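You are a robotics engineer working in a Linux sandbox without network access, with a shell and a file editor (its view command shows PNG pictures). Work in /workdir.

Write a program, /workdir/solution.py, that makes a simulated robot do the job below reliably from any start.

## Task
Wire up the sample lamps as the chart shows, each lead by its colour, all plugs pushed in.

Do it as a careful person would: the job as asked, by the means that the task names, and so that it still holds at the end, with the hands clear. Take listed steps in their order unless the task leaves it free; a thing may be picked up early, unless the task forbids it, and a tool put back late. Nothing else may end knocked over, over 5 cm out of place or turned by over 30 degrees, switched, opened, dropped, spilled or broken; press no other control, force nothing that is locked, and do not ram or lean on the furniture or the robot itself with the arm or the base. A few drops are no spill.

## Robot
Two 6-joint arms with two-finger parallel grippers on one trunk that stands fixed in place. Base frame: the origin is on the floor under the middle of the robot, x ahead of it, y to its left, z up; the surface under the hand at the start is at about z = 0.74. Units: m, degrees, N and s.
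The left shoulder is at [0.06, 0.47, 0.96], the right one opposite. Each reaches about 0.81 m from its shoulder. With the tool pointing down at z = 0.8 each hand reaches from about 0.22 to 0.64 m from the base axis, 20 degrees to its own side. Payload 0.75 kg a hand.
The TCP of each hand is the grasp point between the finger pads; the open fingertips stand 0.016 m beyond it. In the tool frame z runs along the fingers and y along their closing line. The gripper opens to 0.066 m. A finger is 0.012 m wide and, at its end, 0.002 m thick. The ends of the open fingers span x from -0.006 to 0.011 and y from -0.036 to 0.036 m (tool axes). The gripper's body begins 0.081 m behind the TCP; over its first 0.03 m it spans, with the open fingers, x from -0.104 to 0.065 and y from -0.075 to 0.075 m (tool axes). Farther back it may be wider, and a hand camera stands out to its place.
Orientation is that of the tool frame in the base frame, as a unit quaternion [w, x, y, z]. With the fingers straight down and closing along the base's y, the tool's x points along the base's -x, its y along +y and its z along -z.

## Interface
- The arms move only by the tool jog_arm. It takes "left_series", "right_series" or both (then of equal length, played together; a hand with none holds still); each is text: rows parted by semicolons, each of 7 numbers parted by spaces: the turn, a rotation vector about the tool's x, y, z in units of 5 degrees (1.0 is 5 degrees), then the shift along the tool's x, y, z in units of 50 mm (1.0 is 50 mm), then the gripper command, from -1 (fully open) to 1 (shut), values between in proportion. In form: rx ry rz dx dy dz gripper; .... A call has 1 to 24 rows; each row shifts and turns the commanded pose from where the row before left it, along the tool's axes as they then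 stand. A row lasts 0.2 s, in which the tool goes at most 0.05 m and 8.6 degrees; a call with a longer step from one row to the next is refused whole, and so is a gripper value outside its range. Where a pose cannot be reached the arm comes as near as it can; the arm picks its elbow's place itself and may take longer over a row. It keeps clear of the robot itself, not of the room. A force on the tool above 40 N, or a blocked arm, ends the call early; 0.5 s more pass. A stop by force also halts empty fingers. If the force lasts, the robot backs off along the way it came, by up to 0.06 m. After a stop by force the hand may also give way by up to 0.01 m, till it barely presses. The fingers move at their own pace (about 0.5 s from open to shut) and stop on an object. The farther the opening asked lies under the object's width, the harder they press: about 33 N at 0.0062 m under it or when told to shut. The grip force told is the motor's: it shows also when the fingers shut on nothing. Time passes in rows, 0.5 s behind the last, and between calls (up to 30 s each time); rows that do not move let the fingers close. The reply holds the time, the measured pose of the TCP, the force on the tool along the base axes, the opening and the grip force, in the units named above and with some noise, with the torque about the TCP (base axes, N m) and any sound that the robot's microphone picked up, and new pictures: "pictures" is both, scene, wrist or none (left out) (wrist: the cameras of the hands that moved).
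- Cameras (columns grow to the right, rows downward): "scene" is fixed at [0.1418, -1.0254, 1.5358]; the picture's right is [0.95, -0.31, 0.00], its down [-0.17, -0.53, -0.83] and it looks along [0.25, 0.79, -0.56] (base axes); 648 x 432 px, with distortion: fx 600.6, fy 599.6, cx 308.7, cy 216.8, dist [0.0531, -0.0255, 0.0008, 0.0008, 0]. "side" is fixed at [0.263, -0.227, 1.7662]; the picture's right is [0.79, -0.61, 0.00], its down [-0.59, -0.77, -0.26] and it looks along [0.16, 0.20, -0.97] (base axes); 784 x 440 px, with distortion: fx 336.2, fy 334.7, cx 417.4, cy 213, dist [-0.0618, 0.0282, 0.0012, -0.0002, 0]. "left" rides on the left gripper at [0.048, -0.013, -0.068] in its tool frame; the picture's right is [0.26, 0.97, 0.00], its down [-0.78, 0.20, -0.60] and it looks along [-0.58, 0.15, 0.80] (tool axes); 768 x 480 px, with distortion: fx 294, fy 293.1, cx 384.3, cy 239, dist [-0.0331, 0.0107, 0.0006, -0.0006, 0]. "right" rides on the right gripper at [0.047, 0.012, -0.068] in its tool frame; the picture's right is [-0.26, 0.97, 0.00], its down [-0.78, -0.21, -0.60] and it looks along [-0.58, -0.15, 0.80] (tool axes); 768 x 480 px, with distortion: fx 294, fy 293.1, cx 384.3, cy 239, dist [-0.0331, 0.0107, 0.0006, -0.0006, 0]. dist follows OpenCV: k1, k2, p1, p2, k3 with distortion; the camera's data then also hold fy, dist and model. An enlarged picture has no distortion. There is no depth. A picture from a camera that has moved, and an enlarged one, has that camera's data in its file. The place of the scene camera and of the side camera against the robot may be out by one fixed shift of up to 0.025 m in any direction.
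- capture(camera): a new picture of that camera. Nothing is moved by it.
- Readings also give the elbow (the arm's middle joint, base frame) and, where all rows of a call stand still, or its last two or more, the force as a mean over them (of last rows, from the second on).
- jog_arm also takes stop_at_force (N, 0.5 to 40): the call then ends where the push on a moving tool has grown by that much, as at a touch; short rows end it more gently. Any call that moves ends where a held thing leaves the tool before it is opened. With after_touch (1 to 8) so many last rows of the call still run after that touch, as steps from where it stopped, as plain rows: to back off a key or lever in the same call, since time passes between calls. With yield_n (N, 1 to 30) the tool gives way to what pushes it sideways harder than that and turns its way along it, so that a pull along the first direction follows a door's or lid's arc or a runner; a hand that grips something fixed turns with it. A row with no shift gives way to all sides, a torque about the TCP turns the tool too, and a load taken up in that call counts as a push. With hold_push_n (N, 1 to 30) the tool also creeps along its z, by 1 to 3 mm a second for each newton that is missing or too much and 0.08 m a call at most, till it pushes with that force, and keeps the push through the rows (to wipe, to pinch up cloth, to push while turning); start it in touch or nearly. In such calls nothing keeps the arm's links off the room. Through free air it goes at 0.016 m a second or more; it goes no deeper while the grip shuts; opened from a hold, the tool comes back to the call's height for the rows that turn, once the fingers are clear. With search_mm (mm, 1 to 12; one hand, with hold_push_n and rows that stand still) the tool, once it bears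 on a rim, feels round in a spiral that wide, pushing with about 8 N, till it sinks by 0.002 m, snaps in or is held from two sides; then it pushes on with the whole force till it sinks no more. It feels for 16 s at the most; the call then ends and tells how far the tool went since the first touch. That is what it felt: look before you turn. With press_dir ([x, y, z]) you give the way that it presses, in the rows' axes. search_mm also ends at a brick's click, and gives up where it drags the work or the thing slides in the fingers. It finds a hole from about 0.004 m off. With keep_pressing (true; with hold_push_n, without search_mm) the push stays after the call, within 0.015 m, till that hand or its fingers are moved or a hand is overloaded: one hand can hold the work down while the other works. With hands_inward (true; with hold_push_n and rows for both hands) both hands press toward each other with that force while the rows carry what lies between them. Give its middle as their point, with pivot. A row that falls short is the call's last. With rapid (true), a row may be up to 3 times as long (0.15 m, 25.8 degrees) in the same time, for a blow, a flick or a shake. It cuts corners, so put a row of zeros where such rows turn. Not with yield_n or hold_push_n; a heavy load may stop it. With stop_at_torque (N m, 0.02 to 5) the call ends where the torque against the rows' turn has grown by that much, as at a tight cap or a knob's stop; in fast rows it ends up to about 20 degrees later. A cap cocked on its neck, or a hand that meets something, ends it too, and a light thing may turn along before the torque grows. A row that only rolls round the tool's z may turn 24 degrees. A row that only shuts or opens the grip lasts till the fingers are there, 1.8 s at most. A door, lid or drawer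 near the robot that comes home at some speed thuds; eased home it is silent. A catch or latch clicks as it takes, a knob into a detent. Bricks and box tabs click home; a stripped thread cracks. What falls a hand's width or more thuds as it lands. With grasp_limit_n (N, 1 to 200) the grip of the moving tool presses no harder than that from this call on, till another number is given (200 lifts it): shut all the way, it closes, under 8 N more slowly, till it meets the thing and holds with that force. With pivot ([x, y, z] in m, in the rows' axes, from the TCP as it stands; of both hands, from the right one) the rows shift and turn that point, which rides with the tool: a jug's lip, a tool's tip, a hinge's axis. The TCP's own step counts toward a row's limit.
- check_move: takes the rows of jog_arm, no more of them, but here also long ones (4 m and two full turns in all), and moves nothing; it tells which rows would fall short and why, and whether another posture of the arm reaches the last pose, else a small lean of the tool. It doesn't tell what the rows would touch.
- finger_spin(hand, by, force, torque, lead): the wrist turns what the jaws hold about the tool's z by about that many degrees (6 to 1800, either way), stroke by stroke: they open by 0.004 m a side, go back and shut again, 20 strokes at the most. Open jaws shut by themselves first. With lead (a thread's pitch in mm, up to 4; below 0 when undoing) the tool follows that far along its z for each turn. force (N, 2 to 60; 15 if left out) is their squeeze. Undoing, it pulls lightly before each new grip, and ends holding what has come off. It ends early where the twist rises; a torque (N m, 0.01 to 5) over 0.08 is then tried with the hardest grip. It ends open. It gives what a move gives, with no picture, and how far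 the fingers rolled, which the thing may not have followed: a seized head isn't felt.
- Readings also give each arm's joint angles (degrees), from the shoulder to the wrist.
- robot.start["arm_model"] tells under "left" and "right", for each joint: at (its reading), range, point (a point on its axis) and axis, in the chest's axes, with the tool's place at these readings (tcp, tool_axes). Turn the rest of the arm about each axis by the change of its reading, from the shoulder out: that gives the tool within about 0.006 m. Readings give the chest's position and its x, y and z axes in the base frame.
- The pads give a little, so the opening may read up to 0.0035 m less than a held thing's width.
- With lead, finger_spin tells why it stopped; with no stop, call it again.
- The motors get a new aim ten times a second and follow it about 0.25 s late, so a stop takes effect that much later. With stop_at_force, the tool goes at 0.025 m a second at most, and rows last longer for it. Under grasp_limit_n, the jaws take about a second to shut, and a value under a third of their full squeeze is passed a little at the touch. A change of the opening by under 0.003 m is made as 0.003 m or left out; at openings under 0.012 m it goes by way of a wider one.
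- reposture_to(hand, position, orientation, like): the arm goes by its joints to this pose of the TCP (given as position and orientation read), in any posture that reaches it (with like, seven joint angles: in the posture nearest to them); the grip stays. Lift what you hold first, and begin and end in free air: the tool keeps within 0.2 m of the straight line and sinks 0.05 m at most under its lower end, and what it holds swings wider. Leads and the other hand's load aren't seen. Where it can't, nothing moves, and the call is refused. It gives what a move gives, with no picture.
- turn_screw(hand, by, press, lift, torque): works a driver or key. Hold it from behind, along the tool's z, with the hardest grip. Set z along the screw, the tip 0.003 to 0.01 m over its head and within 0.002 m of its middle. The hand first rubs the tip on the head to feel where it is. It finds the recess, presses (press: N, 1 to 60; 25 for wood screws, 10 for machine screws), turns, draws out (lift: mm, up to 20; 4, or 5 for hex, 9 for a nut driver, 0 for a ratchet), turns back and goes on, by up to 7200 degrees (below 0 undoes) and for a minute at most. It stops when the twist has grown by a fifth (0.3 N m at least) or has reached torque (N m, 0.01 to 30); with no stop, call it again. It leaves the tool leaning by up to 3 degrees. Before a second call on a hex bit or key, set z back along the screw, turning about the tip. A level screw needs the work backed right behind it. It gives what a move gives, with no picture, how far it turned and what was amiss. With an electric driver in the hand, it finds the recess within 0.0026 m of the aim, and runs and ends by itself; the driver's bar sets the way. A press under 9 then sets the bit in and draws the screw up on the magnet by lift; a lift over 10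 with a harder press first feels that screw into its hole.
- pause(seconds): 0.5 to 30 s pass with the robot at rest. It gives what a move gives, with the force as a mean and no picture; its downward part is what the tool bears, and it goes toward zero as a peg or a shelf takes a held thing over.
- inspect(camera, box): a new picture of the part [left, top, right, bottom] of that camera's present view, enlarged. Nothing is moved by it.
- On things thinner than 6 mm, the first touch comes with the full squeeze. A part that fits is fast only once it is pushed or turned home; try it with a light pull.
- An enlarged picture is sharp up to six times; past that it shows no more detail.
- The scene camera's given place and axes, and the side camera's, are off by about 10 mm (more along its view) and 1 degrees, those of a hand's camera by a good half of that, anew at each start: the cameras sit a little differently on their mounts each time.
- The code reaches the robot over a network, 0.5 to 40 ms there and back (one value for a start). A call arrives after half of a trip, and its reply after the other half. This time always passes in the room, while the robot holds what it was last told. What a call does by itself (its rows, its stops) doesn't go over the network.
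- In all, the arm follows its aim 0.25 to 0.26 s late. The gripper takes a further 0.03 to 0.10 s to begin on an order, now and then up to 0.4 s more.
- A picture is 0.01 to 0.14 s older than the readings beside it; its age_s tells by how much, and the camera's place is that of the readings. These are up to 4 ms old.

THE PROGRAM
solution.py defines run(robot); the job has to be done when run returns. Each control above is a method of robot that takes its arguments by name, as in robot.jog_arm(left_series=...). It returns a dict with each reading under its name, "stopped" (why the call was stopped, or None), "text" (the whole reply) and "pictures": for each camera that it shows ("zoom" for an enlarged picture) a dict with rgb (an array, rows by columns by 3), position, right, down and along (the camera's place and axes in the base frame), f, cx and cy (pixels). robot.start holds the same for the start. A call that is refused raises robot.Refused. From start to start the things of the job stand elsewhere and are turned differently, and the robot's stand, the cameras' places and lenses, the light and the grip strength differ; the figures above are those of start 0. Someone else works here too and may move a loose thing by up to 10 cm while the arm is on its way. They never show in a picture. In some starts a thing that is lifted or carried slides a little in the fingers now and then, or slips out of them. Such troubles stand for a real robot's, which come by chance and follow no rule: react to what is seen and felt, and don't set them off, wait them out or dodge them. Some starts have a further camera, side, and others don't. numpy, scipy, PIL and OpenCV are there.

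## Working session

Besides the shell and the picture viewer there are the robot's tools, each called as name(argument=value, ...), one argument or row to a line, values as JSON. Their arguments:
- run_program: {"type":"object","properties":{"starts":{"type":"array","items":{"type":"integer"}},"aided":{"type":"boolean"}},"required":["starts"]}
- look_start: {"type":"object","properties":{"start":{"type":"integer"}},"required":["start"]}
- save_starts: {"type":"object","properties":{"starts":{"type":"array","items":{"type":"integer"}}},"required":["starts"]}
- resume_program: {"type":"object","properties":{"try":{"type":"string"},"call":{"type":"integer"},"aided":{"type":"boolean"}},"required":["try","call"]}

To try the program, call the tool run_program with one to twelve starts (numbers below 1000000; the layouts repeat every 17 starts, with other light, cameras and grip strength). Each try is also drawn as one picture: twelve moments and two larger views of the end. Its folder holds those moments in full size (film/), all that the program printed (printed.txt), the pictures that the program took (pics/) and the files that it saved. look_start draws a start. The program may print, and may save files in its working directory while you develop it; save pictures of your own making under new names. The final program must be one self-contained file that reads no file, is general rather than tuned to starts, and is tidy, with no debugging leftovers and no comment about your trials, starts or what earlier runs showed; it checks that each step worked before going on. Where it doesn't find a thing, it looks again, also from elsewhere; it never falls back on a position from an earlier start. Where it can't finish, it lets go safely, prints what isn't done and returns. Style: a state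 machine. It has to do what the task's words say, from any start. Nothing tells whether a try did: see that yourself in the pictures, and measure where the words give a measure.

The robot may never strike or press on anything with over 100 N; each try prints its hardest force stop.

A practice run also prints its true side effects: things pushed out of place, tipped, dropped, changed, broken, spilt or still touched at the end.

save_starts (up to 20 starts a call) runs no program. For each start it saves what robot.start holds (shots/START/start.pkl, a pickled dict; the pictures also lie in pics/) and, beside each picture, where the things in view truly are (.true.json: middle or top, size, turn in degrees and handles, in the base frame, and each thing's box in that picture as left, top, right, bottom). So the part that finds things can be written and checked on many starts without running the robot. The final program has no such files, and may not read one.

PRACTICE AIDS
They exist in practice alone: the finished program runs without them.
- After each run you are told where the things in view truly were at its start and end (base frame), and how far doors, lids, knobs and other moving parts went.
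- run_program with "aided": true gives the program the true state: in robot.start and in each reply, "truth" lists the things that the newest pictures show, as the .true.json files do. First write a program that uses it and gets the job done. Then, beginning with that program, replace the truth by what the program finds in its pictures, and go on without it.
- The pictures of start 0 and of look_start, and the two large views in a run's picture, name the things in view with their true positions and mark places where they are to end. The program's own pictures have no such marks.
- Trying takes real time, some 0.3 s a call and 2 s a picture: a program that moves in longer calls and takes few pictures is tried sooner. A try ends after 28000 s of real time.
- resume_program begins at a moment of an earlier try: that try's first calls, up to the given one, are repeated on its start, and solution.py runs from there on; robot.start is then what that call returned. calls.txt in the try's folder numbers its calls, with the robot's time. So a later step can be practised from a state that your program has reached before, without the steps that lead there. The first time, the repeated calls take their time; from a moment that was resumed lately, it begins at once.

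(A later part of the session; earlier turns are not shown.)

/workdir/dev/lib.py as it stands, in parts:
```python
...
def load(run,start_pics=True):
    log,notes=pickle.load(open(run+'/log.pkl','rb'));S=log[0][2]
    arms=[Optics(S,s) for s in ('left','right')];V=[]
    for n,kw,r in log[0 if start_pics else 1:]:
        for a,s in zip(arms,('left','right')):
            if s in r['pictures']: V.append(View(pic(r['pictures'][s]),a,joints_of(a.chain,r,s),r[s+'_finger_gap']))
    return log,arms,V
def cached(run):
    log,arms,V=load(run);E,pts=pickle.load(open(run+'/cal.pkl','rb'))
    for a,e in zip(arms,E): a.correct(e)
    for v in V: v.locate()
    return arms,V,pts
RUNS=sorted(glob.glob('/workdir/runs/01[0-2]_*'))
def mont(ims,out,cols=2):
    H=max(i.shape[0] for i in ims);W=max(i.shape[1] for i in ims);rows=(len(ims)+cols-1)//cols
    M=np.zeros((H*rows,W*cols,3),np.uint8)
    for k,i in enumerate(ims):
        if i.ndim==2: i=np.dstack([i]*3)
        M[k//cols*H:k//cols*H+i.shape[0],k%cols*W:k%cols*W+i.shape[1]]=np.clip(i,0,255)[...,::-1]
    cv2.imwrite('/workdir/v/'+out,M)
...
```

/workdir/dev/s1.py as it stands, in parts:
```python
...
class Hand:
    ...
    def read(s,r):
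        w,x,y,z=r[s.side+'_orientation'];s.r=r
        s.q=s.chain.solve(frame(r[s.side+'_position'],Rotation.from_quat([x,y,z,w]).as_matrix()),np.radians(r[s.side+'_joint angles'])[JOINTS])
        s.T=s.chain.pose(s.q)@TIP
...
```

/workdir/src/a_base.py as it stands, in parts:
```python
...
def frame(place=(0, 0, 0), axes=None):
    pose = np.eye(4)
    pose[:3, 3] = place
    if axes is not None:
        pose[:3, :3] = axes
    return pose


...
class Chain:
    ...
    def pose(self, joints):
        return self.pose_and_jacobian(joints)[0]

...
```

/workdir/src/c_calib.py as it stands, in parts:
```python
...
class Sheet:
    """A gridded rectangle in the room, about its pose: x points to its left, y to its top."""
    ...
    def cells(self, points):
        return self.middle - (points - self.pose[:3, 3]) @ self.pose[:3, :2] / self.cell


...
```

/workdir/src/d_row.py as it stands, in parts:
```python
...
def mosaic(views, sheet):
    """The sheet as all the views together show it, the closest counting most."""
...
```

```bash
cd /workdir; cat src/c_calib.py src/d_row.py
```

```text
class Optics:
    """Where an arm's hand and camera truly are, given its errors: of the joints, the camera's mount and the base."""

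    SPREAD = np.r_[np.radians([1, 0.5, 0.5, 3, 3, 3]), [0.006] * 3, np.radians([0.6] * 3),
                   [0.006, 0.006, BZ], np.radians([BT, BT, 0.01])]

    def __init__(self, start, side):
        self.chain = Chain(start, side)
        self.nominal_mount = inv(self.chain.tool) @ camera_pose(start['pictures'][side])
        self.correct(np.zeros(len(self.SPREAD)))

    def correct(self, errors):
        self.errors, self.offsets = errors.copy(), errors[:6].copy()
        self.mount = self.nominal_mount @ twist(errors[6:12])
        shoulder = frame(self.chain.points[0])
        self.base = shoulder @ twist(errors[12:]) @ inv(shoulder)

    def camera(self, joints):
        """Camera pose, and how it shifts and turns with each of the errors."""
        tcp, by_joint = self.chain.pose_and_jacobian(joints + self.offsets)
        pose = tcp @ self.mount
        by_joint[:3] += np.cross(by_joint[3:].T, pose[:3, 3] - tcp[:3, 3]).T
        by_base = np.eye(6)
        by_base[:3, 3:] = np.cross(np.eye(3), pose[:3, 3] - self.chain.points[0]).T
        return self.base @ pose, np.hstack([by_joint, np.kron(np.eye(2), pose[:3, :3]), by_base])


def all_errors(arms):
    return np.concatenate([arm.errors for arm in arms])


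def correct_all(arms, errors, views):
    for arm, part in zip(arms, errors.reshape(len(arms), -1)):
        arm.correct(part)
    for view in views:
        view.locate()


class View:
    """An undistorted picture of a hand's camera, with the joint angles and the opening it was taken at."""

    def __init__(self, picture, optics, joints, opening):
        self.optics, self.joints, self.opening = optics, joints, opening
        self.lens = np.array([[picture['f'], 0, picture['cx']],
                              [0, picture.get('fy', picture['f']), picture['cy']], [0, 0, 1.0]])
        self.rgb = picture['rgb']
        if 'dist' in picture:
            size = self.rgb.shape[1::-1]
            maps = cv2.initUndistortRectifyMap(self.lens, np.array(picture['dist']), None, self.lens, size, cv2.CV_32F)
            self.rgb = cv2.remap(self.rgb, *maps, cv2.INTER_CUBIC, borderMode=cv2.BORDER_REPLICATE)
        self.locate()

    def locate(self):
        self.pose, self.jacobian = self.optics.camera(self.joints)
        self.eye = self.pose[:3, 3]
        self.tcp = self.pose @ inv(self.optics.mount)

    def project(self, points):
        local = (points - self.eye) @ self.pose[:3, :3] @ self.lens.T
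        return local[..., :2] / np.maximum(local[..., 2:], 1e-3)

    def directions(self, pixels):
        """Image coordinates at unit depth."""
        return (np.asarray(pixels) - self.lens[:2, 2]) / self.lens.diagonal()[:2]

    def free(self, margin=0.002):
        """Mask of the pixels that no finger hides."""
        mask = np.ones(self.rgb.shape[:2], np.uint8)
        for sign in (1, -1):
            corners = (FINGER + [0, self.opening / 2, 0]) * [1, sign, 1]
            corners = (corners[:, None] + margin * np.vstack([np.eye(3), -np.eye(3)])).reshape(-1, 3)
            cv2.fillConvexPoly(mask, cv2.convexHull(np.int32(self.project(carry(self.tcp, corners)))), 0)
        return mask

    def on_sheet(self, sheet, image):
        """An image of this view, redrawn on a flat sheet in the room."""
        steps = sheet.pose[:3, :2] * -sheet.cell
        to_pixels = self.lens @ self.pose[:3, :3].T @ np.c_[steps, sheet.place([0, 0]) - self.eye]
        drawn = cv2.warpPerspective(image, to_pixels, sheet.size, flags=cv2.INTER_LINEAR | cv2.WARP_INVERSE_MAP)
        columns, rows = np.arange(sheet.size[0]), np.arange(sheet.size[1])[:, None]
        drawn[to_pixels[2, 0] * columns + to_pixels[2, 1] * rows + to_pixels[2, 2] < 0.01] = 0
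        return drawn

    def detail(self, sheet):
        """Pixels to the metre with which each cell of a sheet is seen; zero where it is not."""
        rays = sheet.places() - self.eye
        facing = np.abs(rays @ sheet.pose[:3, 2]) / norm(rays, axis=2) ** 2
        return self.on_sheet(sheet, cv2.erode(self.free(), np.ones((5, 5)), borderValue=0)) * facing * self.lens[0, 0]


class Sheet:
    """A gridded rectangle in the room, about its pose: x points to its left, y to its top."""

    def __init__(self, pose, width, height, cell):
        self.pose, self.cell, self.size = pose, cell, (round(width / cell), round(height / cell))
        self.middle = (np.array(self.size) - 1) / 2

    def place(self, cells):
        return (self.middle - cells) * self.cell @ self.pose[:3, :2].T + self.pose[:3, 3]

    def places(self):
        return self.place(np.dstack(np.meshgrid(*map(np.arange, self.size))))

    def cells(self, points):
        return self.middle - (points - self.pose[:3, 3]) @ self.pose[:3, :2] / self.cell


def upright(place, yaw=0.0, lean=0.0):
    """Pose of a sheet that faces the robot and leans back by so many degrees."""
    return heading(place, yaw) @ frame(axes=turn([0, np.radians(lean), 0]) @ np.eye(3)[:, [1, 2, 0]])


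def track_features(views):
    """Features seen in three views or more, as arrays of view number, track number and direction."""
    sift = cv2.SIFT_create(1500, contrastThreshold=0.015, enable_precise_upscale=True)
    spots, looks = [], []
    for view in views:
        keys, descriptors = sift.detectAndCompute(cv2.cvtColor(view.rgb, cv2.COLOR_RGB2GRAY), None)
        spots.append(view.directions([key.pt for key in keys]))
        looks.append(np.sqrt(descriptors / descriptors.sum(1, keepdims=True)))
    first = np.cumsum([0] + [len(spot) for spot in spots])
    links = []
    for a, b in combinations(range(len(views)), 2):
        alike, each = looks[a] @ looks[b].T, np.arange(len(looks[a]))
        best = alike.argmax(1)
        nearest = 1 - alike[each, best]
        alike[each, best] = 0
        second = 1 - alike.max(1)
        moved = norm(spots[a] - spots[b][best], axis=1) > 0.01
        pairs = np.flatnonzero((nearest < 0.6 * second) & moved)
        if len(pairs) < 15:
            continue
        here, there = spots[a][pairs], spots[b][best[pairs]]
        agree = cv2.findEssentialMat(here, there, np.eye(3), cv2.USAC_FAST, 0.99, 0.003, 300)[1]
        if agree is not None and agree.sum() >= 12:
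            pairs = pairs[agree.ravel() > 0]
            links.append([first[a] + pairs, first[b] + best[pairs]])
    links = np.hstack(links)
    graph = coo_matrix((np.ones(links.shape[1]), links), shape=(first[-1], first[-1]))
    track = connected_components(graph, directed=False)[1]
    seen_in = np.repeat(np.arange(len(views)), np.diff(first))
    counts = coo_matrix((np.ones(len(track)), (track, seen_in))).toarray()
    keep = ((counts.max(1) == 1) & (counts.sum(1) >= 3))[track]
    return seen_in[keep], np.unique(track[keep], return_inverse=True)[1], np.vstack(spots)[keep]


def sum_by(index, values):
    total = np.zeros((index.max() + 1,) + values.shape[1:])
    np.add.at(total, index, values)
    return total


def calibrate(views, arms):
    """Bundle adjustment of both arms' errors. Returns the scene's points and the errors' inverse covariance."""
    seen_in, track, spots = track_features(views)
    column = np.array([arms.index(view.optics) for view in views])[seen_in]
    prior = np.tile(Optics.SPREAD, 2) ** -2.0
    weight = np.ones(len(track))
    for scale in np.geomspace(0.06, 0.0015, 30):
        axes = np.array([view.pose[:3, :3] for view in views])[seen_in]
        eyes = np.array([view.eye for view in views])[seen_in]
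        rays = np.einsum('nij,nj->ni', axes, np.c_[spots, np.ones(len(spots))])
        rays /= norm(rays, axis=1)[:, None]
        across = (np.eye(3) - rays[:, :, None] * rays[:, None]) * weight[:, None, None]
        points = np.linalg.solve(sum_by(track, across) + 1e-9 * np.eye(3), sum_by(track, across @ eyes[..., None]))
        offset = points[track, :, 0] - eyes
        local = np.einsum('nji,nj->ni', axes, offset)
        depth = np.maximum(local[:, 2], 0.03)
        miss = local[:, :2] / depth[:, None] - spots
        trust = (local[:, 2] > 0.03) / (1 + (norm(miss, axis=1) / scale) ** 2) ** 2 + 1e-9
        weight = trust / depth ** 2
        by_point = (axes.transpose(0, 2, 1)[:, :2] - spots[:, :, None] * axes[:, None, :, 2]) / depth[:, None, None]
        by_camera = np.concatenate([-by_point, np.cross(by_point, offset[:, None])], 2)
        by_error = np.zeros((len(track), 2, 2, len(Optics.SPREAD)))
        by_error[np.arange(len(track)), :, column] = by_camera @ np.array([view.jacobian for view in views])[seen_in]
        rows = np.concatenate([by_point, by_error.reshape(-1, 2, len(prior)), miss[..., None]], 2)
        blocks = sum_by(track, rows.transpose(0, 2, 1) @ rows * (trust / 0.002 ** 2)[:, None, None])
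        removed = blocks[:, 3:, :3] @ np.linalg.solve(blocks[:, :3, :3] + 1e-3 * np.eye(3), blocks[:, :3, 3:])
        normal = (blocks[:, 3:, 3:] - removed).sum(0)
        certainty, errors = normal[:-1, :-1] + np.diag(prior), all_errors(arms)
        correct_all(arms, errors - np.linalg.solve(certainty, normal[:-1, -1] + prior * errors), views)
    sound = (sum_by(track, (trust > 0.4) * 1.0) >= 3) & (np.linalg.eigvalsh(blocks[:, :3, :3])[:, 0] > 0.003 ** -2)
    DBG.update(trust=trust,seen_in=seen_in,miss=miss,depth=depth)
    return points[sound, :, 0], certainty


def grey(rgb):
    return cv2.cvtColor(rgb, cv2.COLOR_RGB2GRAY).astype(np.float32)


def blur(image, sigma):
    return cv2.GaussianBlur(image, (0, 0), sigma)


def mosaic(views, sheet):
    """The sheet as all the views together show it, the closest counting most."""
    total = count = 0
    for view in views:
        weight = (view.detail(sheet)[..., None] / 1000) ** 4
        total, count = total + weight * view.on_sheet(sheet, view.rgb), count + weight
    return (total / np.maximum(count, 1e-9)).astype(np.float32)


def find_face(views):
    """Pose of the upright plane in which the views agree best: the front of the units."""
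    textures = []
    for view in views:
        light = np.log(grey(view.rgb) + 10)
        textures.append(np.tanh(5 * (blur(light, 1) - blur(light, 4))) * view.free())
    depths, agreement = np.arange(0.42, 0.68, 0.002), []
    for depth in depths:
        sheet = Sheet(upright([depth, 0, TABLE_Z + 0.04]), 1.0, 0.05, 0.001)
        drawn = np.array([view.on_sheet(sheet, texture) for view, texture in zip(views, textures)])
        agreement.append((drawn.sum(0) ** 2 - (drawn ** 2).sum(0)).sum(0) / ((drawn ** 2).sum((0, 1)) + 10))
    agreement, sideways = np.array(agreement), sheet.places()[0, :, 1]
    best = (-np.inf,)
    for yaw in np.arange(-15, 15.1, 0.2):
        steps = np.rint(-sideways * np.tan(np.radians(yaw)) / 0.002).astype(int)
        rows = np.clip(np.arange(len(depths))[:, None] + steps, 0, len(depths) - 1)
        score = np.take_along_axis(agreement, rows, 0).sum(1)
        best = max(best, (score.max(), depths[score.argmax()], yaw))
    DBG['agreement']=agreement
    return upright([best[1], 0, TABLE_Z + 0.04], best[2])


def sample(image, pixels):
    pixels = pixels.astype(np.float32)
    return cv2.remap(image, pixels[..., 0], pixels[..., 1], cv2.INTER_LINEAR, borderMode=cv2.BORDER_REPLICATE)


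def likeness(image, template):
    """Normalised correlation with a template, centred on each pixel."""
    pad = len(template) // 2
    image = cv2.copyMakeBorder(image, pad, pad, pad, pad, cv2.BORDER_REPLICATE)
    return cv2.matchTemplate(image, template.astype(np.float32), cv2.TM_CCOEFF_NORMED)


def peaks(score, least, apart):
    """Column and row of each local maximum."""
    top = cv2.dilate(score, np.ones((2 * apart + 1, 2 * apart + 1)))
    return np.argwhere((score == top) & (score > least))[:, ::-1]


def radii(reach, cell):
    steps = np.arange(-round(reach / cell), round(reach / cell) + 1) * cell
    return np.hypot(steps, steps[:, None])


def socket_score(rgb, cell):
    """Likeness to a dark hole with a grey rim, on a light panel or on a dark one."""
    radius, blue = radii(0.007, cell), rgb[..., 2].astype(np.float32)
    hole, rim = radius < 0.003, np.abs(radius - 0.0035) < 0.0005
    return np.max([likeness(blue, blur(share * rim - hole, 0.0005 / cell)) for share in (-0.6, 0.8)], 0)


def level_line(score, least, apart):
    """The peaks of a score that form the strongest level line, from left to right."""
    spots = peaks(score, least, apart)
    if not len(spots):
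        raise NotSeen('a line of sockets or terminals')
    level = np.abs(spots[:, 1] - spots[:, 1, None]) < 8
    spots = spots[level[(level @ score[spots[:, 1], spots[:, 0]] ** 4).argmax()]]
    DBG['score']=score[spots[:,1],spots[:,0]]
    return spots[spots[:, 0].argsort()]


def find_sockets(views, face):
    sheet = Sheet(face, 1.1, 0.06, 0.0005)
    return sheet.place(level_line(socket_score(mosaic(views, sheet), sheet.cell), 0.76, 20))


def sight_socket(view, face, place):
    """The pixel at which a view shows the socket near that place, or None."""
    sheet = Sheet(frame(place, face[:3, :3]), 0.02, 0.02, 0.00025)
    if view.detail(sheet)[16:-16, 16:-16].min() < 600:
        return None
    score = socket_score(view.on_sheet(sheet, view.rgb), sheet.cell)[26:-26, 26:-26]
    if score.max() < 0.7:
        return None
    top = np.maximum(score - score.max() + 0.04, 0)
    spot = np.array([top.sum(0), top.sum(1)]) @ np.arange(len(top)) / top.sum()
    return view.project(sheet.place(spot + 26))


def sight_fingers(views):
    """Points on the fingertips' edges (tool frame), with the pixel and the normal at which each shows."""
    view, image = views[0], np.median([grey(view.rgb) for view in views], 0).astype(np.float32)
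    points, pixels, normals = [], [], []
    for sign in (1, -1):
        corners = (FINGER_EDGES + [0, view.opening / 2, 0]) * [1, sign, 1]
        for ends in corners:
            along = ends[0] + np.linspace(0.2, 0.8, 12)[:, None] * (ends[1] - ends[0])
            line = view.project(carry(view.tcp, along))
            normal = (line[-1] - line[0])[::-1] * [sign, -sign] / norm(line[-1] - line[0])
            steps = np.arange(-8, 8.1, 0.25)
            rise = np.gradient(sample(image, line[:, None] + steps[:, None] * normal).mean(0))
            top = np.maximum(rise - 0.6 * rise.max(), 0) + 1e-9
            points.append(along.mean(0))
            pixels.append(view.project(carry(view.tcp, points[-1])) + normal * (top @ steps) / top.sum())
            normals.append(normal)
    return view, np.array(points), np.array(pixels), np.array(normals)


class Row:
    """The line of sockets, refined together with the arms' errors from all sightings of it."""

    def __init__(self, views, arms, certainty):
        self.arms, self.face = arms, find_face(views)
        self.places = find_sockets(views, self.face)
        self.rough = all_errors(arms)
        self.stiffness = np.linalg.cholesky(0.1 * certainty + np.diag(np.tile(Optics.SPREAD, 2) ** -2.0)).T
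        self.fingers = [sight_fingers([view for view in views if view.optics is arm]) for arm in arms]
        self.sightings = []
        self.refine(views)

    def refine(self, views):
        for view in views:
            seen = {k: sight_socket(view, self.face, place) for k, place in enumerate(self.places)}
            seen = {k: pixel for k, pixel in seen.items() if pixel is not None}
            if seen:
                self.sightings.append((view, list(seen), np.array(list(seen.values()))))
        along = (self.places - self.face[:3, 3]) @ self.face[:3, 0]
        yaw = np.degrees(np.arctan2(self.face[1, 2], self.face[0, 2]))
        guess = np.r_[all_errors(self.arms), self.face[0, 3], self.places[0, 2], yaw, along]
        fit = least_squares(self.misses, guess, loss='soft_l1', x_scale='jac', max_nfev=12)
        self.misses(fit.x)
        DBG['fit']=fit

    def misses(self, values):
        errors, (depth, height, yaw), along = np.split(values, [len(self.rough), len(self.rough) + 3])
        correct_all(self.arms, errors, {view for view, *_ in self.sightings + self.fingers})
        self.face = upright([depth, 0, height], yaw)
        self.places = self.face[:3, 3] + along[:, None] * self.face[:3, 0]
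        misses = [self.stiffness @ (errors - self.rough), [(height - TABLE_Z - SOCKET_HEIGHT) / 0.001]]
        for view, numbers, pixels in self.sightings:
            misses.append((view.project(self.places[numbers]) - pixels).ravel() / 0.4)
        for view, points, pixels, normals in self.fingers:
            misses.append(((view.project(carry(view.tcp, points)) - pixels) * normals).sum(1) / FSIG)
        return np.concatenate(misses)
```

```bash
cd /workdir; cat src/e_chart.py src/f_plug.py; cat dev/lib.py dev/harness.py dev/s1.py
```

```text
def colour_shares(rgb):
    """How much each pixel is of each lead colour; rgb is scaled so that the background is (1, 1, 1)."""
    hue, saturation, value = cv2.split(cv2.cvtColor(np.float32(rgb), cv2.COLOR_RGB2HSV))
    chroma = saturation * value
    shares = {'black': np.clip((0.66 - value) / 0.2, 0, 1) * np.clip((0.2 - chroma) / 0.1, 0, 1)}
    for colour, (low, high, least) in HUES.items():
        inside = (hue - low) % 360 < high - low
        shares[colour] = inside * np.clip((saturation - 0.15) / 0.35, 0, 1) * np.clip((chroma - least) / 0.15, 0, 1)
    return shares


def find_board(points, row):
    """Pose of the leaning plane above the row that holds the most points."""
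    points = points[(points[:, 2] > TABLE_Z + 0.13) & (norm(points - row.face[:3, 3], axis=1) < 0.7)]
    if len(points) < 8:
        raise NotSeen('the chart')
    random, best = np.random.default_rng(0), np.zeros(len(points), bool)
    for _ in range(300):
        a, b, c = random.choice(points, 3, replace=False)
        normal = np.cross(b - a, c - a)
        best = max(best, np.abs((points - a) @ normal) < 0.004 * norm(normal), key=np.sum)
    middle = points[best].mean(0)
    normal = np.linalg.svd(points[best] - middle)[2][2]
    normal *= np.sign(normal[0])
    return upright(middle, np.degrees(np.arctan2(normal[1], normal[0])), -np.degrees(np.arcsin(normal[2])))


def read_chart(views, points, row):
    """The lead colour for each socket that gets one. The chart's terminals run in the sockets' order."""
    sheet = Sheet(find_board(points, row), 1.1, 0.45, 0.001)
    chart = mosaic(views, sheet)
    ring = np.abs(radii(0.009, sheet.cell) - 0.0058) < 0.0011
    score = likeness(grey(chart), -blur(ring * 1.0, 1.2))
    terminals = level_line(score, 0.6, 8)
    best = np.sort(np.argsort(-score[terminals[:, 1], terminals[:, 0]])[:len(row.places)])
    if len(best) < len(row.places) or np.sum(score[terminals[:, 1], terminals[:, 0]] > 0.7) > len(row.places):
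        raise NotSeen('as many terminals on the chart as sockets')
    wanted = {}
    for socket, (x, y) in enumerate(terminals[best]):
        below = chart[y + 21:y + 31, x - 14:x + 15]
        shares = colour_shares(below[:, 13:16] / np.median(below, (0, 1)))
        colour = max(shares, key=lambda name: shares[name].mean())
        if shares[colour].mean() > 0.4:
            wanted[socket] = colour
    if set(Counter(wanted.values()).values()) != {2}:
        raise NotSeen('both ends of each wire on the chart')
    return wanted


def ring_at(x, radius):
    angles = np.linspace(0, 2 * np.pi, 20, endpoint=False)
    return np.c_[np.full(20, x), radius * np.cos(angles), radius * np.sin(angles)]


def rounded_box(half, radius):
    bulges = np.array(list(product(range(3), repeat=3))[1:], float)
    corner = half - radius + radius * bulges / norm(bulges, axis=1)[:, None]
    return np.vstack([corner * signs for signs in product((1, -1), repeat=3)])


BODY = rounded_box(np.array([0.014, 0.007, 0.007]), 0.0015)
BOOT = np.vstack([ring_at(-0.014, 0.0042), ring_at(-0.025, 0.0029)])
CORD = np.vstack([ring_at(-0.025, 0.0026), ring_at(-0.038, 0.003)])


class Sight(View):
    """A view of the table in front of the row, sorted into the leads' colours."""

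    def __init__(self, picture, optics, joints, opening, white):
        super().__init__(picture, optics, joints, opening)
        self.image = blur(np.float32(self.rgb / white), 0.7)
        self.clear = np.pad(self.free(0.001)[4:-4, 4:-4], 4)
        self.shares = colour_shares(self.image)

    def shows(self, points):
        """Which of these points are in the picture and clear of the fingers."""
        return sample(self.clear, self.project(points)[None])[0] > 0

    def silhouette(self, pose, parts=(BODY, BOOT), project=None, shape=None):
        mask = np.zeros(shape or self.clear.shape, np.uint8)
        for part in parts:
            corners = (project or self.project)(carry(pose, part))
            cv2.fillConvexPoly(mask, cv2.convexHull(np.int32(corners * 16)), 1, shift=4)
        return mask

    def outline(self, pose):
        """Points on the plug (its own frame) that form its outline here, and the outline's normals."""
        parts = BODY, BOOT, CORD
        corners = [np.float32(self.project(carry(pose, part))) for part in parts]
        orders = [cv2.convexHull(pixels, returnPoints=False).ravel() for pixels in corners]
        hulls = [pixels[order] for pixels, order in zip(corners, orders)]
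        scale = self.lens[0, 0] / norm(pose[:3, 3] - self.eye)
        points, normals = [], []
        for k in (0, 1):
            loop = np.r_[orders[k], orders[k][0]]
            sides = np.diff(corners[k][loop], axis=0)
            way = np.r_[0, np.cumsum(norm(sides, axis=1))]
            stations = np.interp(np.arange(0, way[-1], 0.001 * scale), way, np.arange(len(loop)))
            side, part = stations.astype(int), stations[:, None] % 1
            along = parts[k][loop[side]] * (1 - part) + parts[k][loop[side + 1]] * part
            others = hulls[:k] + hulls[k + 1:]
            shown = [all(cv2.pointPolygonTest(hull, tuple(pixel), True) < -0.0006 * scale for hull in others)
                     for pixel in self.project(carry(pose, along))]
            points.append(along[shown])
            normals.append((sides[side][:, ::-1] * [1, -1] / norm(sides[side], axis=1)[:, None])[shown])
        return np.vstack(points), np.vstack(normals), scale

    def edges(self, pose, colour, reach):
        """The unhidden outline points, their normals, and where along these the colour ends (metres)."""
        points, normals, scale = self.outline(pose)
        steps = np.arange(0, max(2.5, reach * scale) + 2, 0.5)
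        steps = np.r_[-steps[:0:-1], steps]
        lines = self.project(carry(pose, points))[:, None] + steps[:, None] * normals[:, None]
        share, tone = sample(self.shares[colour], lines), sample(self.image, lines)
        edge = norm(tone[:, 6:-2] - tone[:, 2:-6], axis=2) * np.clip(share[:, :-8] - share[:, 8:], 0, 1)
        strength, steps = edge.max(1), steps[4:-4]
        top = np.maximum(edge - 0.6 * strength[:, None], 0) * (np.abs(steps - steps[edge.argmax(1), None]) < 2.5)
        ends = np.where(strength > 0.03, top @ steps / (top.sum(1) + 1e-9) / scale, np.inf)
        shown = self.shows(carry(pose, points))
        return points[shown], normals[shown] / scale, ends[shown], 0.0002 + 0.3 / scale


class Plug:
    """A plug's pose (x toward its pin), fitted to its outline in one or more sights."""

    def __init__(self, colour, sights, guess, spread, reach=0.004):
        self.colour, change = colour, np.zeros(6)
        prior = np.r_[np.array(spread[:3]) / 1000, np.radians(spread[3:])] ** -2.0
        for reach in np.geomspace(reach, 0.0007, 6):
            found = [sight.edges(guess @ twist(change), colour, reach) for sight in sights]
            ends = np.concatenate([edges[2] for edges in found])
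            noise = np.concatenate([np.full(len(edges[2]), edges[3]) for edges in found])
            seen = np.isfinite(ends)

            def across(trial):
                pose = guess @ twist(trial)
                return np.concatenate([(sight.project(carry(pose, points)) * normals).sum(1)
                                       for sight, (points, normals, *_) in zip(sights, found)])

            target = across(change) + np.where(seen, ends, 0)
            for _ in range(3):
                miss = across(change) - target
                jacobian = np.array([(across(change + 1e-5 * step) - target - miss) / 1e-5 for step in np.eye(6)])
                weight = seen / (1 + (miss / (0.25 * reach + noise / 2)) ** 2) / (2 * noise) ** 2
                change = change - np.linalg.solve(jacobian * weight @ jacobian.T + np.diag(prior),
                                                  jacobian @ (weight * miss) + prior * change)
        self.pose, self.change = guess @ twist(change), change
        self.fit = np.sum(seen & (np.abs(miss) < 1.5 * noise)) / max(len(seen), 40)
        DBG['edges']=found

    @property
    def place(self):
        return self.pose[:3, 3]

    @property
    def yaw(self):
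        return np.degrees(np.arctan2(self.pose[1, 0], self.pose[0, 0]))


def table_sheet(face, cell=0.001):
    """The stretch of table in front of the row, at the height of a lying plug's middle."""
    pose = face @ frame([0, 0.007 - SOCKET_HEIGHT, -0.003 - 0.18], turn([np.pi / 2, 0, 0]))
    return Sheet(pose, 1.3, 0.36, cell)


def best_match(sight, sheet, mask, spot):
    """Score, pose and silhouette of the lying plug that best explains a colour mask near a cell."""
    def to_window(points):
        drop = (sheet.pose[2, 3] - sight.eye[2]) / (points[:, 2:] - sight.eye[2])
        return sheet.cells(sight.eye + (points - sight.eye) * drop) - spot + 45

    window, best = cv2.getRectSubPix(mask, (115, 115), tuple(map(float, spot))), (-np.inf,)
    for yaw in range(0, 360, 10):
        plug = sight.silhouette(heading(sheet.place(spot), yaw), (BODY, BOOT, CORD), to_window, (91, 91))
        halo = cv2.dilate(plug, np.ones((7, 7))) - plug
        score = cv2.matchTemplate(window, np.float32((plug - 0.6 * halo) / plug.sum()), cv2.TM_CCORR)
        _, top, _, corner = cv2.minMaxLoc(score)
        best = max(best, (top, yaw, corner))
    return best[0], heading(sheet.place(spot + best[2] - 12), best[1])


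def find_lying(sight, face, colours, seated):
    """The plugs of these colours that lie on the table in a sight; seated plugs' poses are left out."""
    sheet, plugs = table_sheet(face), []
    clear = sight.clear.copy()
    for pose in seated:
        clear &= 1 - sight.silhouette(pose @ np.diag([1.1, 1.15, 1.15, 1]))
    for colour in colours:
        share = sight.shares[colour] * clear
        mask = sight.on_sheet(sheet, share)
        cores = cv2.distanceTransform(np.uint8(mask > 0.5), cv2.DIST_L2, 3)
        for _ in range(6):
            bulk = blur(np.minimum(cores, 7) ** 2, 4)
            if cores.max() < 4.5:
                break
            spot = np.array(cv2.minMaxLoc(bulk * (cores >= 4.5))[3])
            score, pose = best_match(sight, sheet, mask, spot)
            cv2.circle(cores, tuple(map(int, spot)), 8, 0, -1)
            if score > 0.5 and sight.shows(carry(pose, [[-0.028, 0, 0], [0, 0, 0], [0.028, 0, 0]])).all():
                plug = Plug(colour, [sight], pose, LYING_SPREAD)
                plug.score=score
                if plug.fit > 0.62 and all(norm(plug.place - other.place) > 0.011 for other in plugs):
                    plugs.append(plug)
                    cores *= 1 - sight.on_sheet(sheet, sight.silhouette(plug.pose))
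    return plugs
import glob,pickle,sys,time,json,os
for f in sorted(glob.glob('/workdir/src/[a-f]_*.py')): exec(compile(open(f).read(),f,'exec'))
np.set_printoptions(precision=2,suppress=True,linewidth=200)
DBG={}
def pic(p):
    p=dict(p);p['rgb']=cv2.imdecode(p['png'],1);return p
def joints_of(chain,r,side):
    w,x,y,z=r[side+'_orientation']
    return chain.solve(frame(r[side+'_position'],Rotation.from_quat([x,y,z,w]).as_matrix()),np.radians(r[side+'_joint angles'])[JOINTS])
def load(run,start_pics=True):
    log,notes=pickle.load(open(run+'/log.pkl','rb'));S=log[0][2]
    arms=[Optics(S,s) for s in ('left','right')];V=[]
    for n,kw,r in log[0 if start_pics else 1:]:
        for a,s in zip(arms,('left','right')):
            if s in r['pictures']: V.append(View(pic(r['pictures'][s]),a,joints_of(a.chain,r,s),r[s+'_finger_gap']))
    return log,arms,V
def cached(run):
    log,arms,V=load(run);E,pts=pickle.load(open(run+'/cal.pkl','rb'))
    for a,e in zip(arms,E): a.correct(e)
    for v in V: v.locate()
    return arms,V,pts
RUNS=sorted(glob.glob('/workdir/runs/01[0-2]_*'))
def mont(ims,out,cols=2):
    H=max(i.shape[0] for i in ims);W=max(i.shape[1] for i in ims);rows=(len(ims)+cols-1)//cols
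    M=np.zeros((H*rows,W*cols,3),np.uint8)
    for k,i in enumerate(ims):
        if i.ndim==2: i=np.dstack([i]*3)
        M[k//cols*H:k//cols*H+i.shape[0],k%cols*W:k%cols*W+i.shape[1]]=np.clip(i,0,255)[...,::-1]
    cv2.imwrite('/workdir/v/'+out,M)
def table_white(views,face):
    sheet=table_sheet(face,0.005);near=(sheet.places()[...,0]>face[0,3]-0.2)&(np.abs(sheet.places()[...,1])<0.4)
    return np.median(np.vstack([v.on_sheet(sheet,v.rgb)[near&(v.detail(sheet)>300)] for v in views]),0)
def to_sight(v,white):
    p=dict(rgb=v.rgb,f=v.lens[0,0],fy=v.lens[1,1],cx=v.lens[0,2],cy=v.lens[1,2]);return Sight(p,v.optics,v.joints,v.opening,white)
def draw(s,plugs,im=None):
    im=s.rgb.copy() if im is None else im
    for p in plugs:
        P=s.outline(p.pose)[0]
        for u in s.project(carry(p.pose,P)): cv2.circle(im,tuple(np.int32(np.round(u))),0,(255,255,255),-1)
    return im
def truth(k):
    T={}
    for c in ('scene','left','right','side'):
        for t in json.load(open(f'/workdir/shots/{k}/pics/000_{c}.true.json'))['things']:
            if 'plug' in t['name']: T[tuple(t['centre'])]=t
    return list(T.values())

# ---- development harness ----
import pickle as _pickle, time as _time
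np.set_printoptions(precision=2, suppress=True, linewidth=200)
NOTES=[]
class _Rec:
    def __init__(s,robot):
        s._r=robot;s.start=robot.start;s.Refused=robot.Refused;s.log=[('start',{},s._slim(robot.start))]
    def _slim(s,r):
        r=dict(r);P={}
        for k,p in (r.get('pictures') or {}).items():
            p=dict(p);p['png']=cv2.imencode('.png',p.pop('rgb'))[1];P[k]=p
        r['pictures']=P;return r
    def __getattr__(s,n):
        f=getattr(s._r,n)
        def g(**kw):
            r=f(**kw);s.log.append((n,kw,s._slim(r)));return r
        return g
_run=run
def run(robot):
    global REC
    REC=_Rec(robot);t=_time.process_time()
    try: _run(REC)
    finally:
        _pickle.dump((REC.log,NOTES),open('log.pkl','wb'));print('calls',len(REC.log),'time',REC.log[-1][2].get('time_s'),'cpu',round(_time.process_time()-t))
BAND=np.radians([0.18,0.78,0.5,0.2,0.28,0.22]);SAG=np.radians([0,0.85,0.22,0,-0.1,0])
TIP=frame(FINGERTIP)
class Hand:
    def __init__(s,robot,side):
        s.robot=robot;s.side=side;s.chain=Chain(robot.start,side);s.g=-1;s.read(robot.start);s.qc=s.q.copy()
    def read(s,r):
        w,x,y,z=r[s.side+'_orientation'];s.r=r
        s.q=s.chain.solve(frame(r[s.side+'_position'],Rotation.from_quat([x,y,z,w]).as_matrix()),np.radians(r[s.side+'_joint angles'])[JOINTS])
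        s.T=s.chain.pose(s.q)@TIP
    def jog(s,qs,tag,**kw):
        T=s.chain.pose(s.qc);rows=[]
        for q in qs:
            N=s.chain.pose(q);D=inv(T)@N;T=N
            rows.append(' '.join(f'{v:.5f}' for v in [*np.degrees(turn_vector(D[:3,:3]))/5,*D[:3,3]/0.05,s.g]))
        q0=s.q
        for k in range(0,len(rows),24): r=s.robot.jog_arm(**{s.side+'_series':'; '.join(rows[k:k+24])},**kw)
        s.qc=qs[-1].copy();s.read(r);NOTES.append((tag,s.side,len(REC.log)-1,q0,s.q,s.qc,qs[-min(5,len(qs))]))
        odd={k:v for k,v in r.items() if not k.startswith(('left_','right_','chest','time','text','stopped','pictures','truth')) and 'allow' not in k}
        if odd or r['stopped']: print(tag,s.side,r['stopped'],odd)
    def move(s,T,step=0.03,ang=6):
        g=pose_gap(T,s.T);n=int(np.ceil(max(norm(g[:3])/step,np.degrees(norm(g[3:]))/ang)));q=s.q;qs=[]
        for i in range(1,n+1):
            p=s.chain.solve(frame(s.T[:3,3]+g[:3]*i/n,turn(g[3:]*i/n)@s.T[:3,:3])@inv(TIP),q);qs.append(p+np.sign(p-q)*BAND-SAG);q=p
        s.jog(qs+[qs[-1]]*3,'move')
    def sync(s,T):
        P=T@inv(TIP);x,y,z,w=Rotation.from_matrix(P[:3,:3]).as_quat();q=s.chain.solve(P,s.q);q0=s.q
        like=list(np.insert(np.degrees(q),2,0))
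        r=s.robot.reposture_to(hand=s.side,position=[float(v) for v in P[:3,3]],orientation=[float(v) for v in (w,x,y,z)],like=[float(v) for v in like])
        s.read(r);s.qc=q;NOTES.append(('sync',s.side,len(REC.log)-1,q0,s.q,s.qc,q0));print('sync',np.degrees(q-s.q),r['time_s'],r['stopped'])
SURVEY=[(0.37,0.38,0.92,-10,0,0),(0.40,0.33,0.87,20,45,0),(0.39,0.33,0.89,-40,15,0),(0.37,0.24,0.92,30,0,0),(0.40,0.22,0.86,10,45,15),
        (0.40,0.15,0.88,40,25,0),(0.37,0.10,0.92,-20,5,0),(0.41,0.07,0.86,0,45,-10),(0.40,0.06,1.0,0,80,0),(0.36,0.18,0.97,-10,30,0)]
def run(robot):
    H=[Hand(robot,'left'),Hand(robot,'right')]
    park=lambda s:tool_pose([0.3,0.42*s,1.0],0,10)
    for h,s in zip(H,(1,-1)): h.sync(park(s))
    for h,s in zip(H,(1,-1)):
        for x,y,z,yaw,pitch,roll in SURVEY:
            h.move(tool_pose([x,y*s,z],yaw*s,pitch,roll*s))
            h.jog([h.q-SAG]*3,'look',pictures='wrist')
        h.move(park(s));h.jog([h.q-SAG]*3,'rest')
```

View /workdir/start0/pics/000_scene.png

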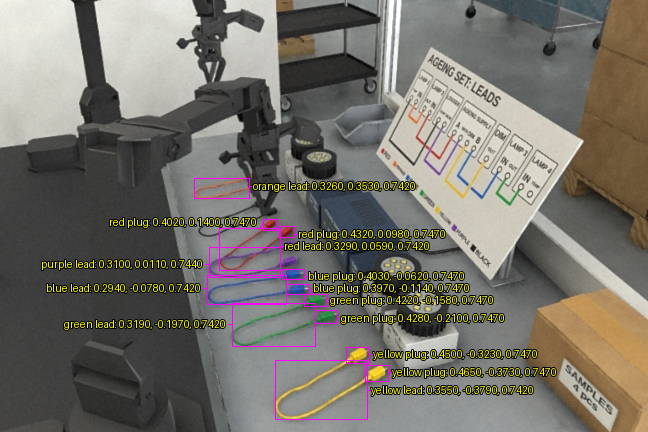

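```bash
cd /workdir; cat dev/q7.py dev/q8.py dev/q4.py; ls runs/011_start103 runs/011_start103/pics | head -40; python3 - <<'E'
import pickle
S=pickle.load(open('shots/0/start.pkl','rb'))
print(S['arm_model']['right'])
print(S['text'][:3000])
E
```

```text
exec(open('/workdir/dev/lib.py').read())
class R: pass
ims=[];ALL=[]
for run in RUNS[:int(sys.argv[1])]:
    arms,V,pts=cached(run);R.face,R.places=pickle.load(open(run+'/row.pkl','rb'))
    w=read_chart(V,pts,R);t=time.time();T=truth(int(run[-3:])%17);E=[];found=[]
    W={a:table_white([v for v in V if v.optics is a],R.face) for a in arms}
    for i in (0,1,2,5,8,12,15,18):
        s=to_sight(V[i],W[V[i].optics]);P=find_lying(s,R.face,set(w.values()),[])
        if run==RUNS[0] and i in (0,8,15,18): ims.append(draw(s,P)[::-1,::-1])
        for p in P:
            found.append(p)
            c=[t for t in T if t['name'].startswith(p.colour)];d=[norm(p.place-t['centre']) for t in c]
            if c and min(d)<0.02 or len(c)==2:
                t=c[np.argmin(d)];e=np.r_[(p.place-t['centre'])*1000,(p.yaw-t['yaw']-90+180)%360-180];E.append(np.r_[e,t['centre'][:2]])
                if norm(e[:2])>16 or abs(e[3])>6: print('  bad',i,p.colour,e,p.fit,p.score)
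    U=[]
    for p in found:
        if all(norm(p.place-u.place)>0.01 for u in U): U.append(p)
    E=np.array(E);A=np.vstack([np.c_[np.ones(len(E)),0*E[:,0],-E[:,5]],np.c_[0*E[:,0],np.ones(len(E)),E[:,4]]]);b=np.r_[E[:,0],E[:,1]];x=np.linalg.lstsq(A,b)[0];E[:,:2]=(b-A@x).reshape(2,-1).T;E=E[:,:4];print(run[-3:],len(U),len(found),'mean',E.mean(0),'sd',E.std(0),'fit',np.percentile([p.fit for p in found],[0,10,50]),'black',np.percentile([p.fit for p in found if p.colour=='black'],[0,50]))
mont(ims,'m1.png',2)
exec(open('/workdir/dev/lib.py').read())
np.set_printoptions(precision=0,suppress=True)
S=pickle.load(open('shots/0/start.pkl','rb'));c=Chain(S,'right');TIP=frame(FINGERTIP)
for x,z,yaw in ((0.496,0.767,0),(0.552,0.767,0),(0.40,0.744,0),(0.46,0.744,0),(0.46,0.744,-35),(0.46,0.744,35),(0.50,0.744,-20)):
  for pitch,roll in ((20,0),(25,0),(32,0),(25,15),(30,20)):
    q=np.radians([30,20,110,-30,40,60]);out=[]
    for y in np.arange(-0.3,0.3,0.005):
        T=tool_pose([x,y,z],yaw,pitch,roll)@inv(TIP);q=c.solve(T,q)
        if norm(pose_gap(T,c.pose(q)))>1e-4 or np.degrees(q[1])>70: break
        out.append((y,np.degrees(q)))
    a=[o for o in out if o[1][1]<62]
    print(x,z,yaw,'pitch',pitch,'roll',roll,f'ymax {out[-1][0]:.3f}',out[-1][1],f'J2<62: {a[-1][0]:.3f}',a[-1][1])
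for x in (0.496,0.552):
  for y in (-0.46,-0.40,-0.33,-0.25):
    print(x,y,*[np.degrees(c.solve(tool_pose([x,y,0.767],0,p,0)@inv(TIP),np.radians([10,20,110,-10,30,20])))[[1,2,3,4]] for p in (15,20,25,30)])
exec(open('/workdir/dev/lib.py').read())
U=np.r_[[57.3]*6,[1000]*3,[57.3]*3,[1000]*3,[57.3]*3];FR=[];EE=[]
for run in RUNS[:int(sys.argv[1])]:
    log,arms,V=load(run);t=time.time()
    pts,H=calibrate(V,arms);med=np.median(norm(DBG["miss"],axis=1))*294
    t1=time.time();R=Row(V,arms,H);f=DBG['fit'].fun;s=f[37:-12]*0.4
    print(run[-3:],len(pts),f'med {med:.2f} n',len(R.places),f'rms {np.sqrt(np.mean(s**2)):.2f} max {np.abs(s).max():.1f} prior {norm(f[:36]):.1f}',DBG['fit'].x[36:39]*[1000,1000,1],'span',norm(R.places[0]-R.places[-1]).round(4),*[(a.errors*U)[[1,2,12,13,14,15,16]] for a in arms])
    FR.append(f[-12:]*FSIG);EE+=[a.errors*U for a in arms]
    pickle.dump(([a.errors for a in arms],pts),open(run+'/cal.pkl','wb'));pickle.dump((R.face,R.places),open(run+'/row.pkl','wb'))
print(np.mean(FR,0),np.std(FR,0),np.std(EE,0),np.sqrt(np.diag(inv(H)))[:18]*U,sep='\n')
runs/011_start103:
cal.pkl
cal1.pkl
calls.txt
face.pkl
film
film.png
log.pkl
pics
printed.txt
row.pkl
solution.py

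runs/011_start103/pics:
000_left.json
000_left.png
000_right.json
000_right.png
000_scene.json
000_scene.png
000_side.json
000_side.png
005_left.json
005_left.png
007_left.json
007_left.png
010_left.json
010_left.png
013_left.json
013_left.png
015_left.json
015_left.png
018_left.json
018_left.png
021_left.json
021_left.png
023_left.json
023_left.png
026_left.json
026_left.png
{'at': [51.55, 15.21, 0.0, 82.76, -0.01, 82.74, 51.46], 'range': [[-175.0, 175.0], [-104.0, 70.0], [0.0, 0.0], [2.0, 178.0], [-175.0, 175.0], [-105.0, 126.0], [-175.0, 175.0]], 'point': [[0.06, -0.47, -0.048], [0.06, -0.47, 0.0], [0.06, -0.47, 0.0], [0.1447, -0.3634, 0.2739], [0.2678, -0.2082, 0.2462], [0.3294, -0.1307, 0.2323], [0.3286, -0.1317, 0.1276]], 'axis': [[0.0, 0.0, 1.0], [-0.7832, 0.6218, 0.0], [0.0, 0.0, 0.0], [-0.7832, 0.6218, 0.0], [0.6158, 0.7756, -0.1386], [-0.7832, 0.6218, -0.0002], [-0.0076, -0.0098, -0.9999]], 'slides': [False, False, False, False, False, False, False], 'tcp': [0.328, -0.1326, 0.0326], 'tool_axes': [[-1.0, -0.0008, 0.0068], [-0.0009, 1.0, -0.0098], [-0.0068, -0.0098, -0.9999]]}
time_s: 0.0
left_position: [0.3087, 0.1742, 1.105]
left_orientation: [-0.003, 0.0, 1.0, 0.004]
left_wrist_force: [-0.9, 0.2, 0.2]
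left_ft_torque: [0.02, -0.01, -0.01]
left_finger_gap: 0.066
left_grasp_force: 0.0
left_joint angles: [49.9, 6.5, 0.0, 73.2, 0.0, 100.9, 49.8]
left_elbow: [0.1202, 0.3989, 1.251]
right_position: [0.328, -0.1328, 0.9925]
right_orientation: [-0.003, 0.0, 1.0, -0.005]
right_wrist_force: [0.7, 0.6, 0.7]
right_ft_torque: [-0.02, -0.01, 0.03]
right_finger_gap: 0.066
right_grasp_force: 0.1
right_joint angles: [51.6, 15.2, 0.0, 82.8, 0.0, 82.7, 51.5]
right_elbow: [0.1453, -0.3631, 1.234]
chest position: [-0.0002, -0.0001, 0.96]
chest axes: [[1.0, -0.0002, 0.0], [0.0002, 1.0, 0.0], [0.0, 0.0, 1.0]]
```

```bash
cd /workdir; cat > dev/q9.py <<'E'
exec(open('/workdir/dev/lib.py').read())
ims=[]
for run in RUNS:
    arms,V,pts=cached(run);face,places=pickle.load(open(run+'/row.pkl','rb'))
    sh=Sheet(frame([0.38,0,0.744],np.array([[0,1,0],[1,0,0],[0,0,-1.]]).T),1.04,0.36,0.0016)
    im=mosaic([v for v in V if abs(v.pose[2,2])>0.6],sh).astype(np.uint8).copy()
    for k,p in enumerate(places): cv2.circle(im,tuple(np.int32(sh.cells(p))),3,(255,255,0),-1)
    cv2.putText(im,str(int(run[-3:])%17),(5,20),0,0.7,(255,255,255),2);ims.append(im)
mont(ims[:9],'m1.png',3);mont(ims[9:],'m2.png',3)
E
python3 dev/q9.py
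```

```text
(no output)
```

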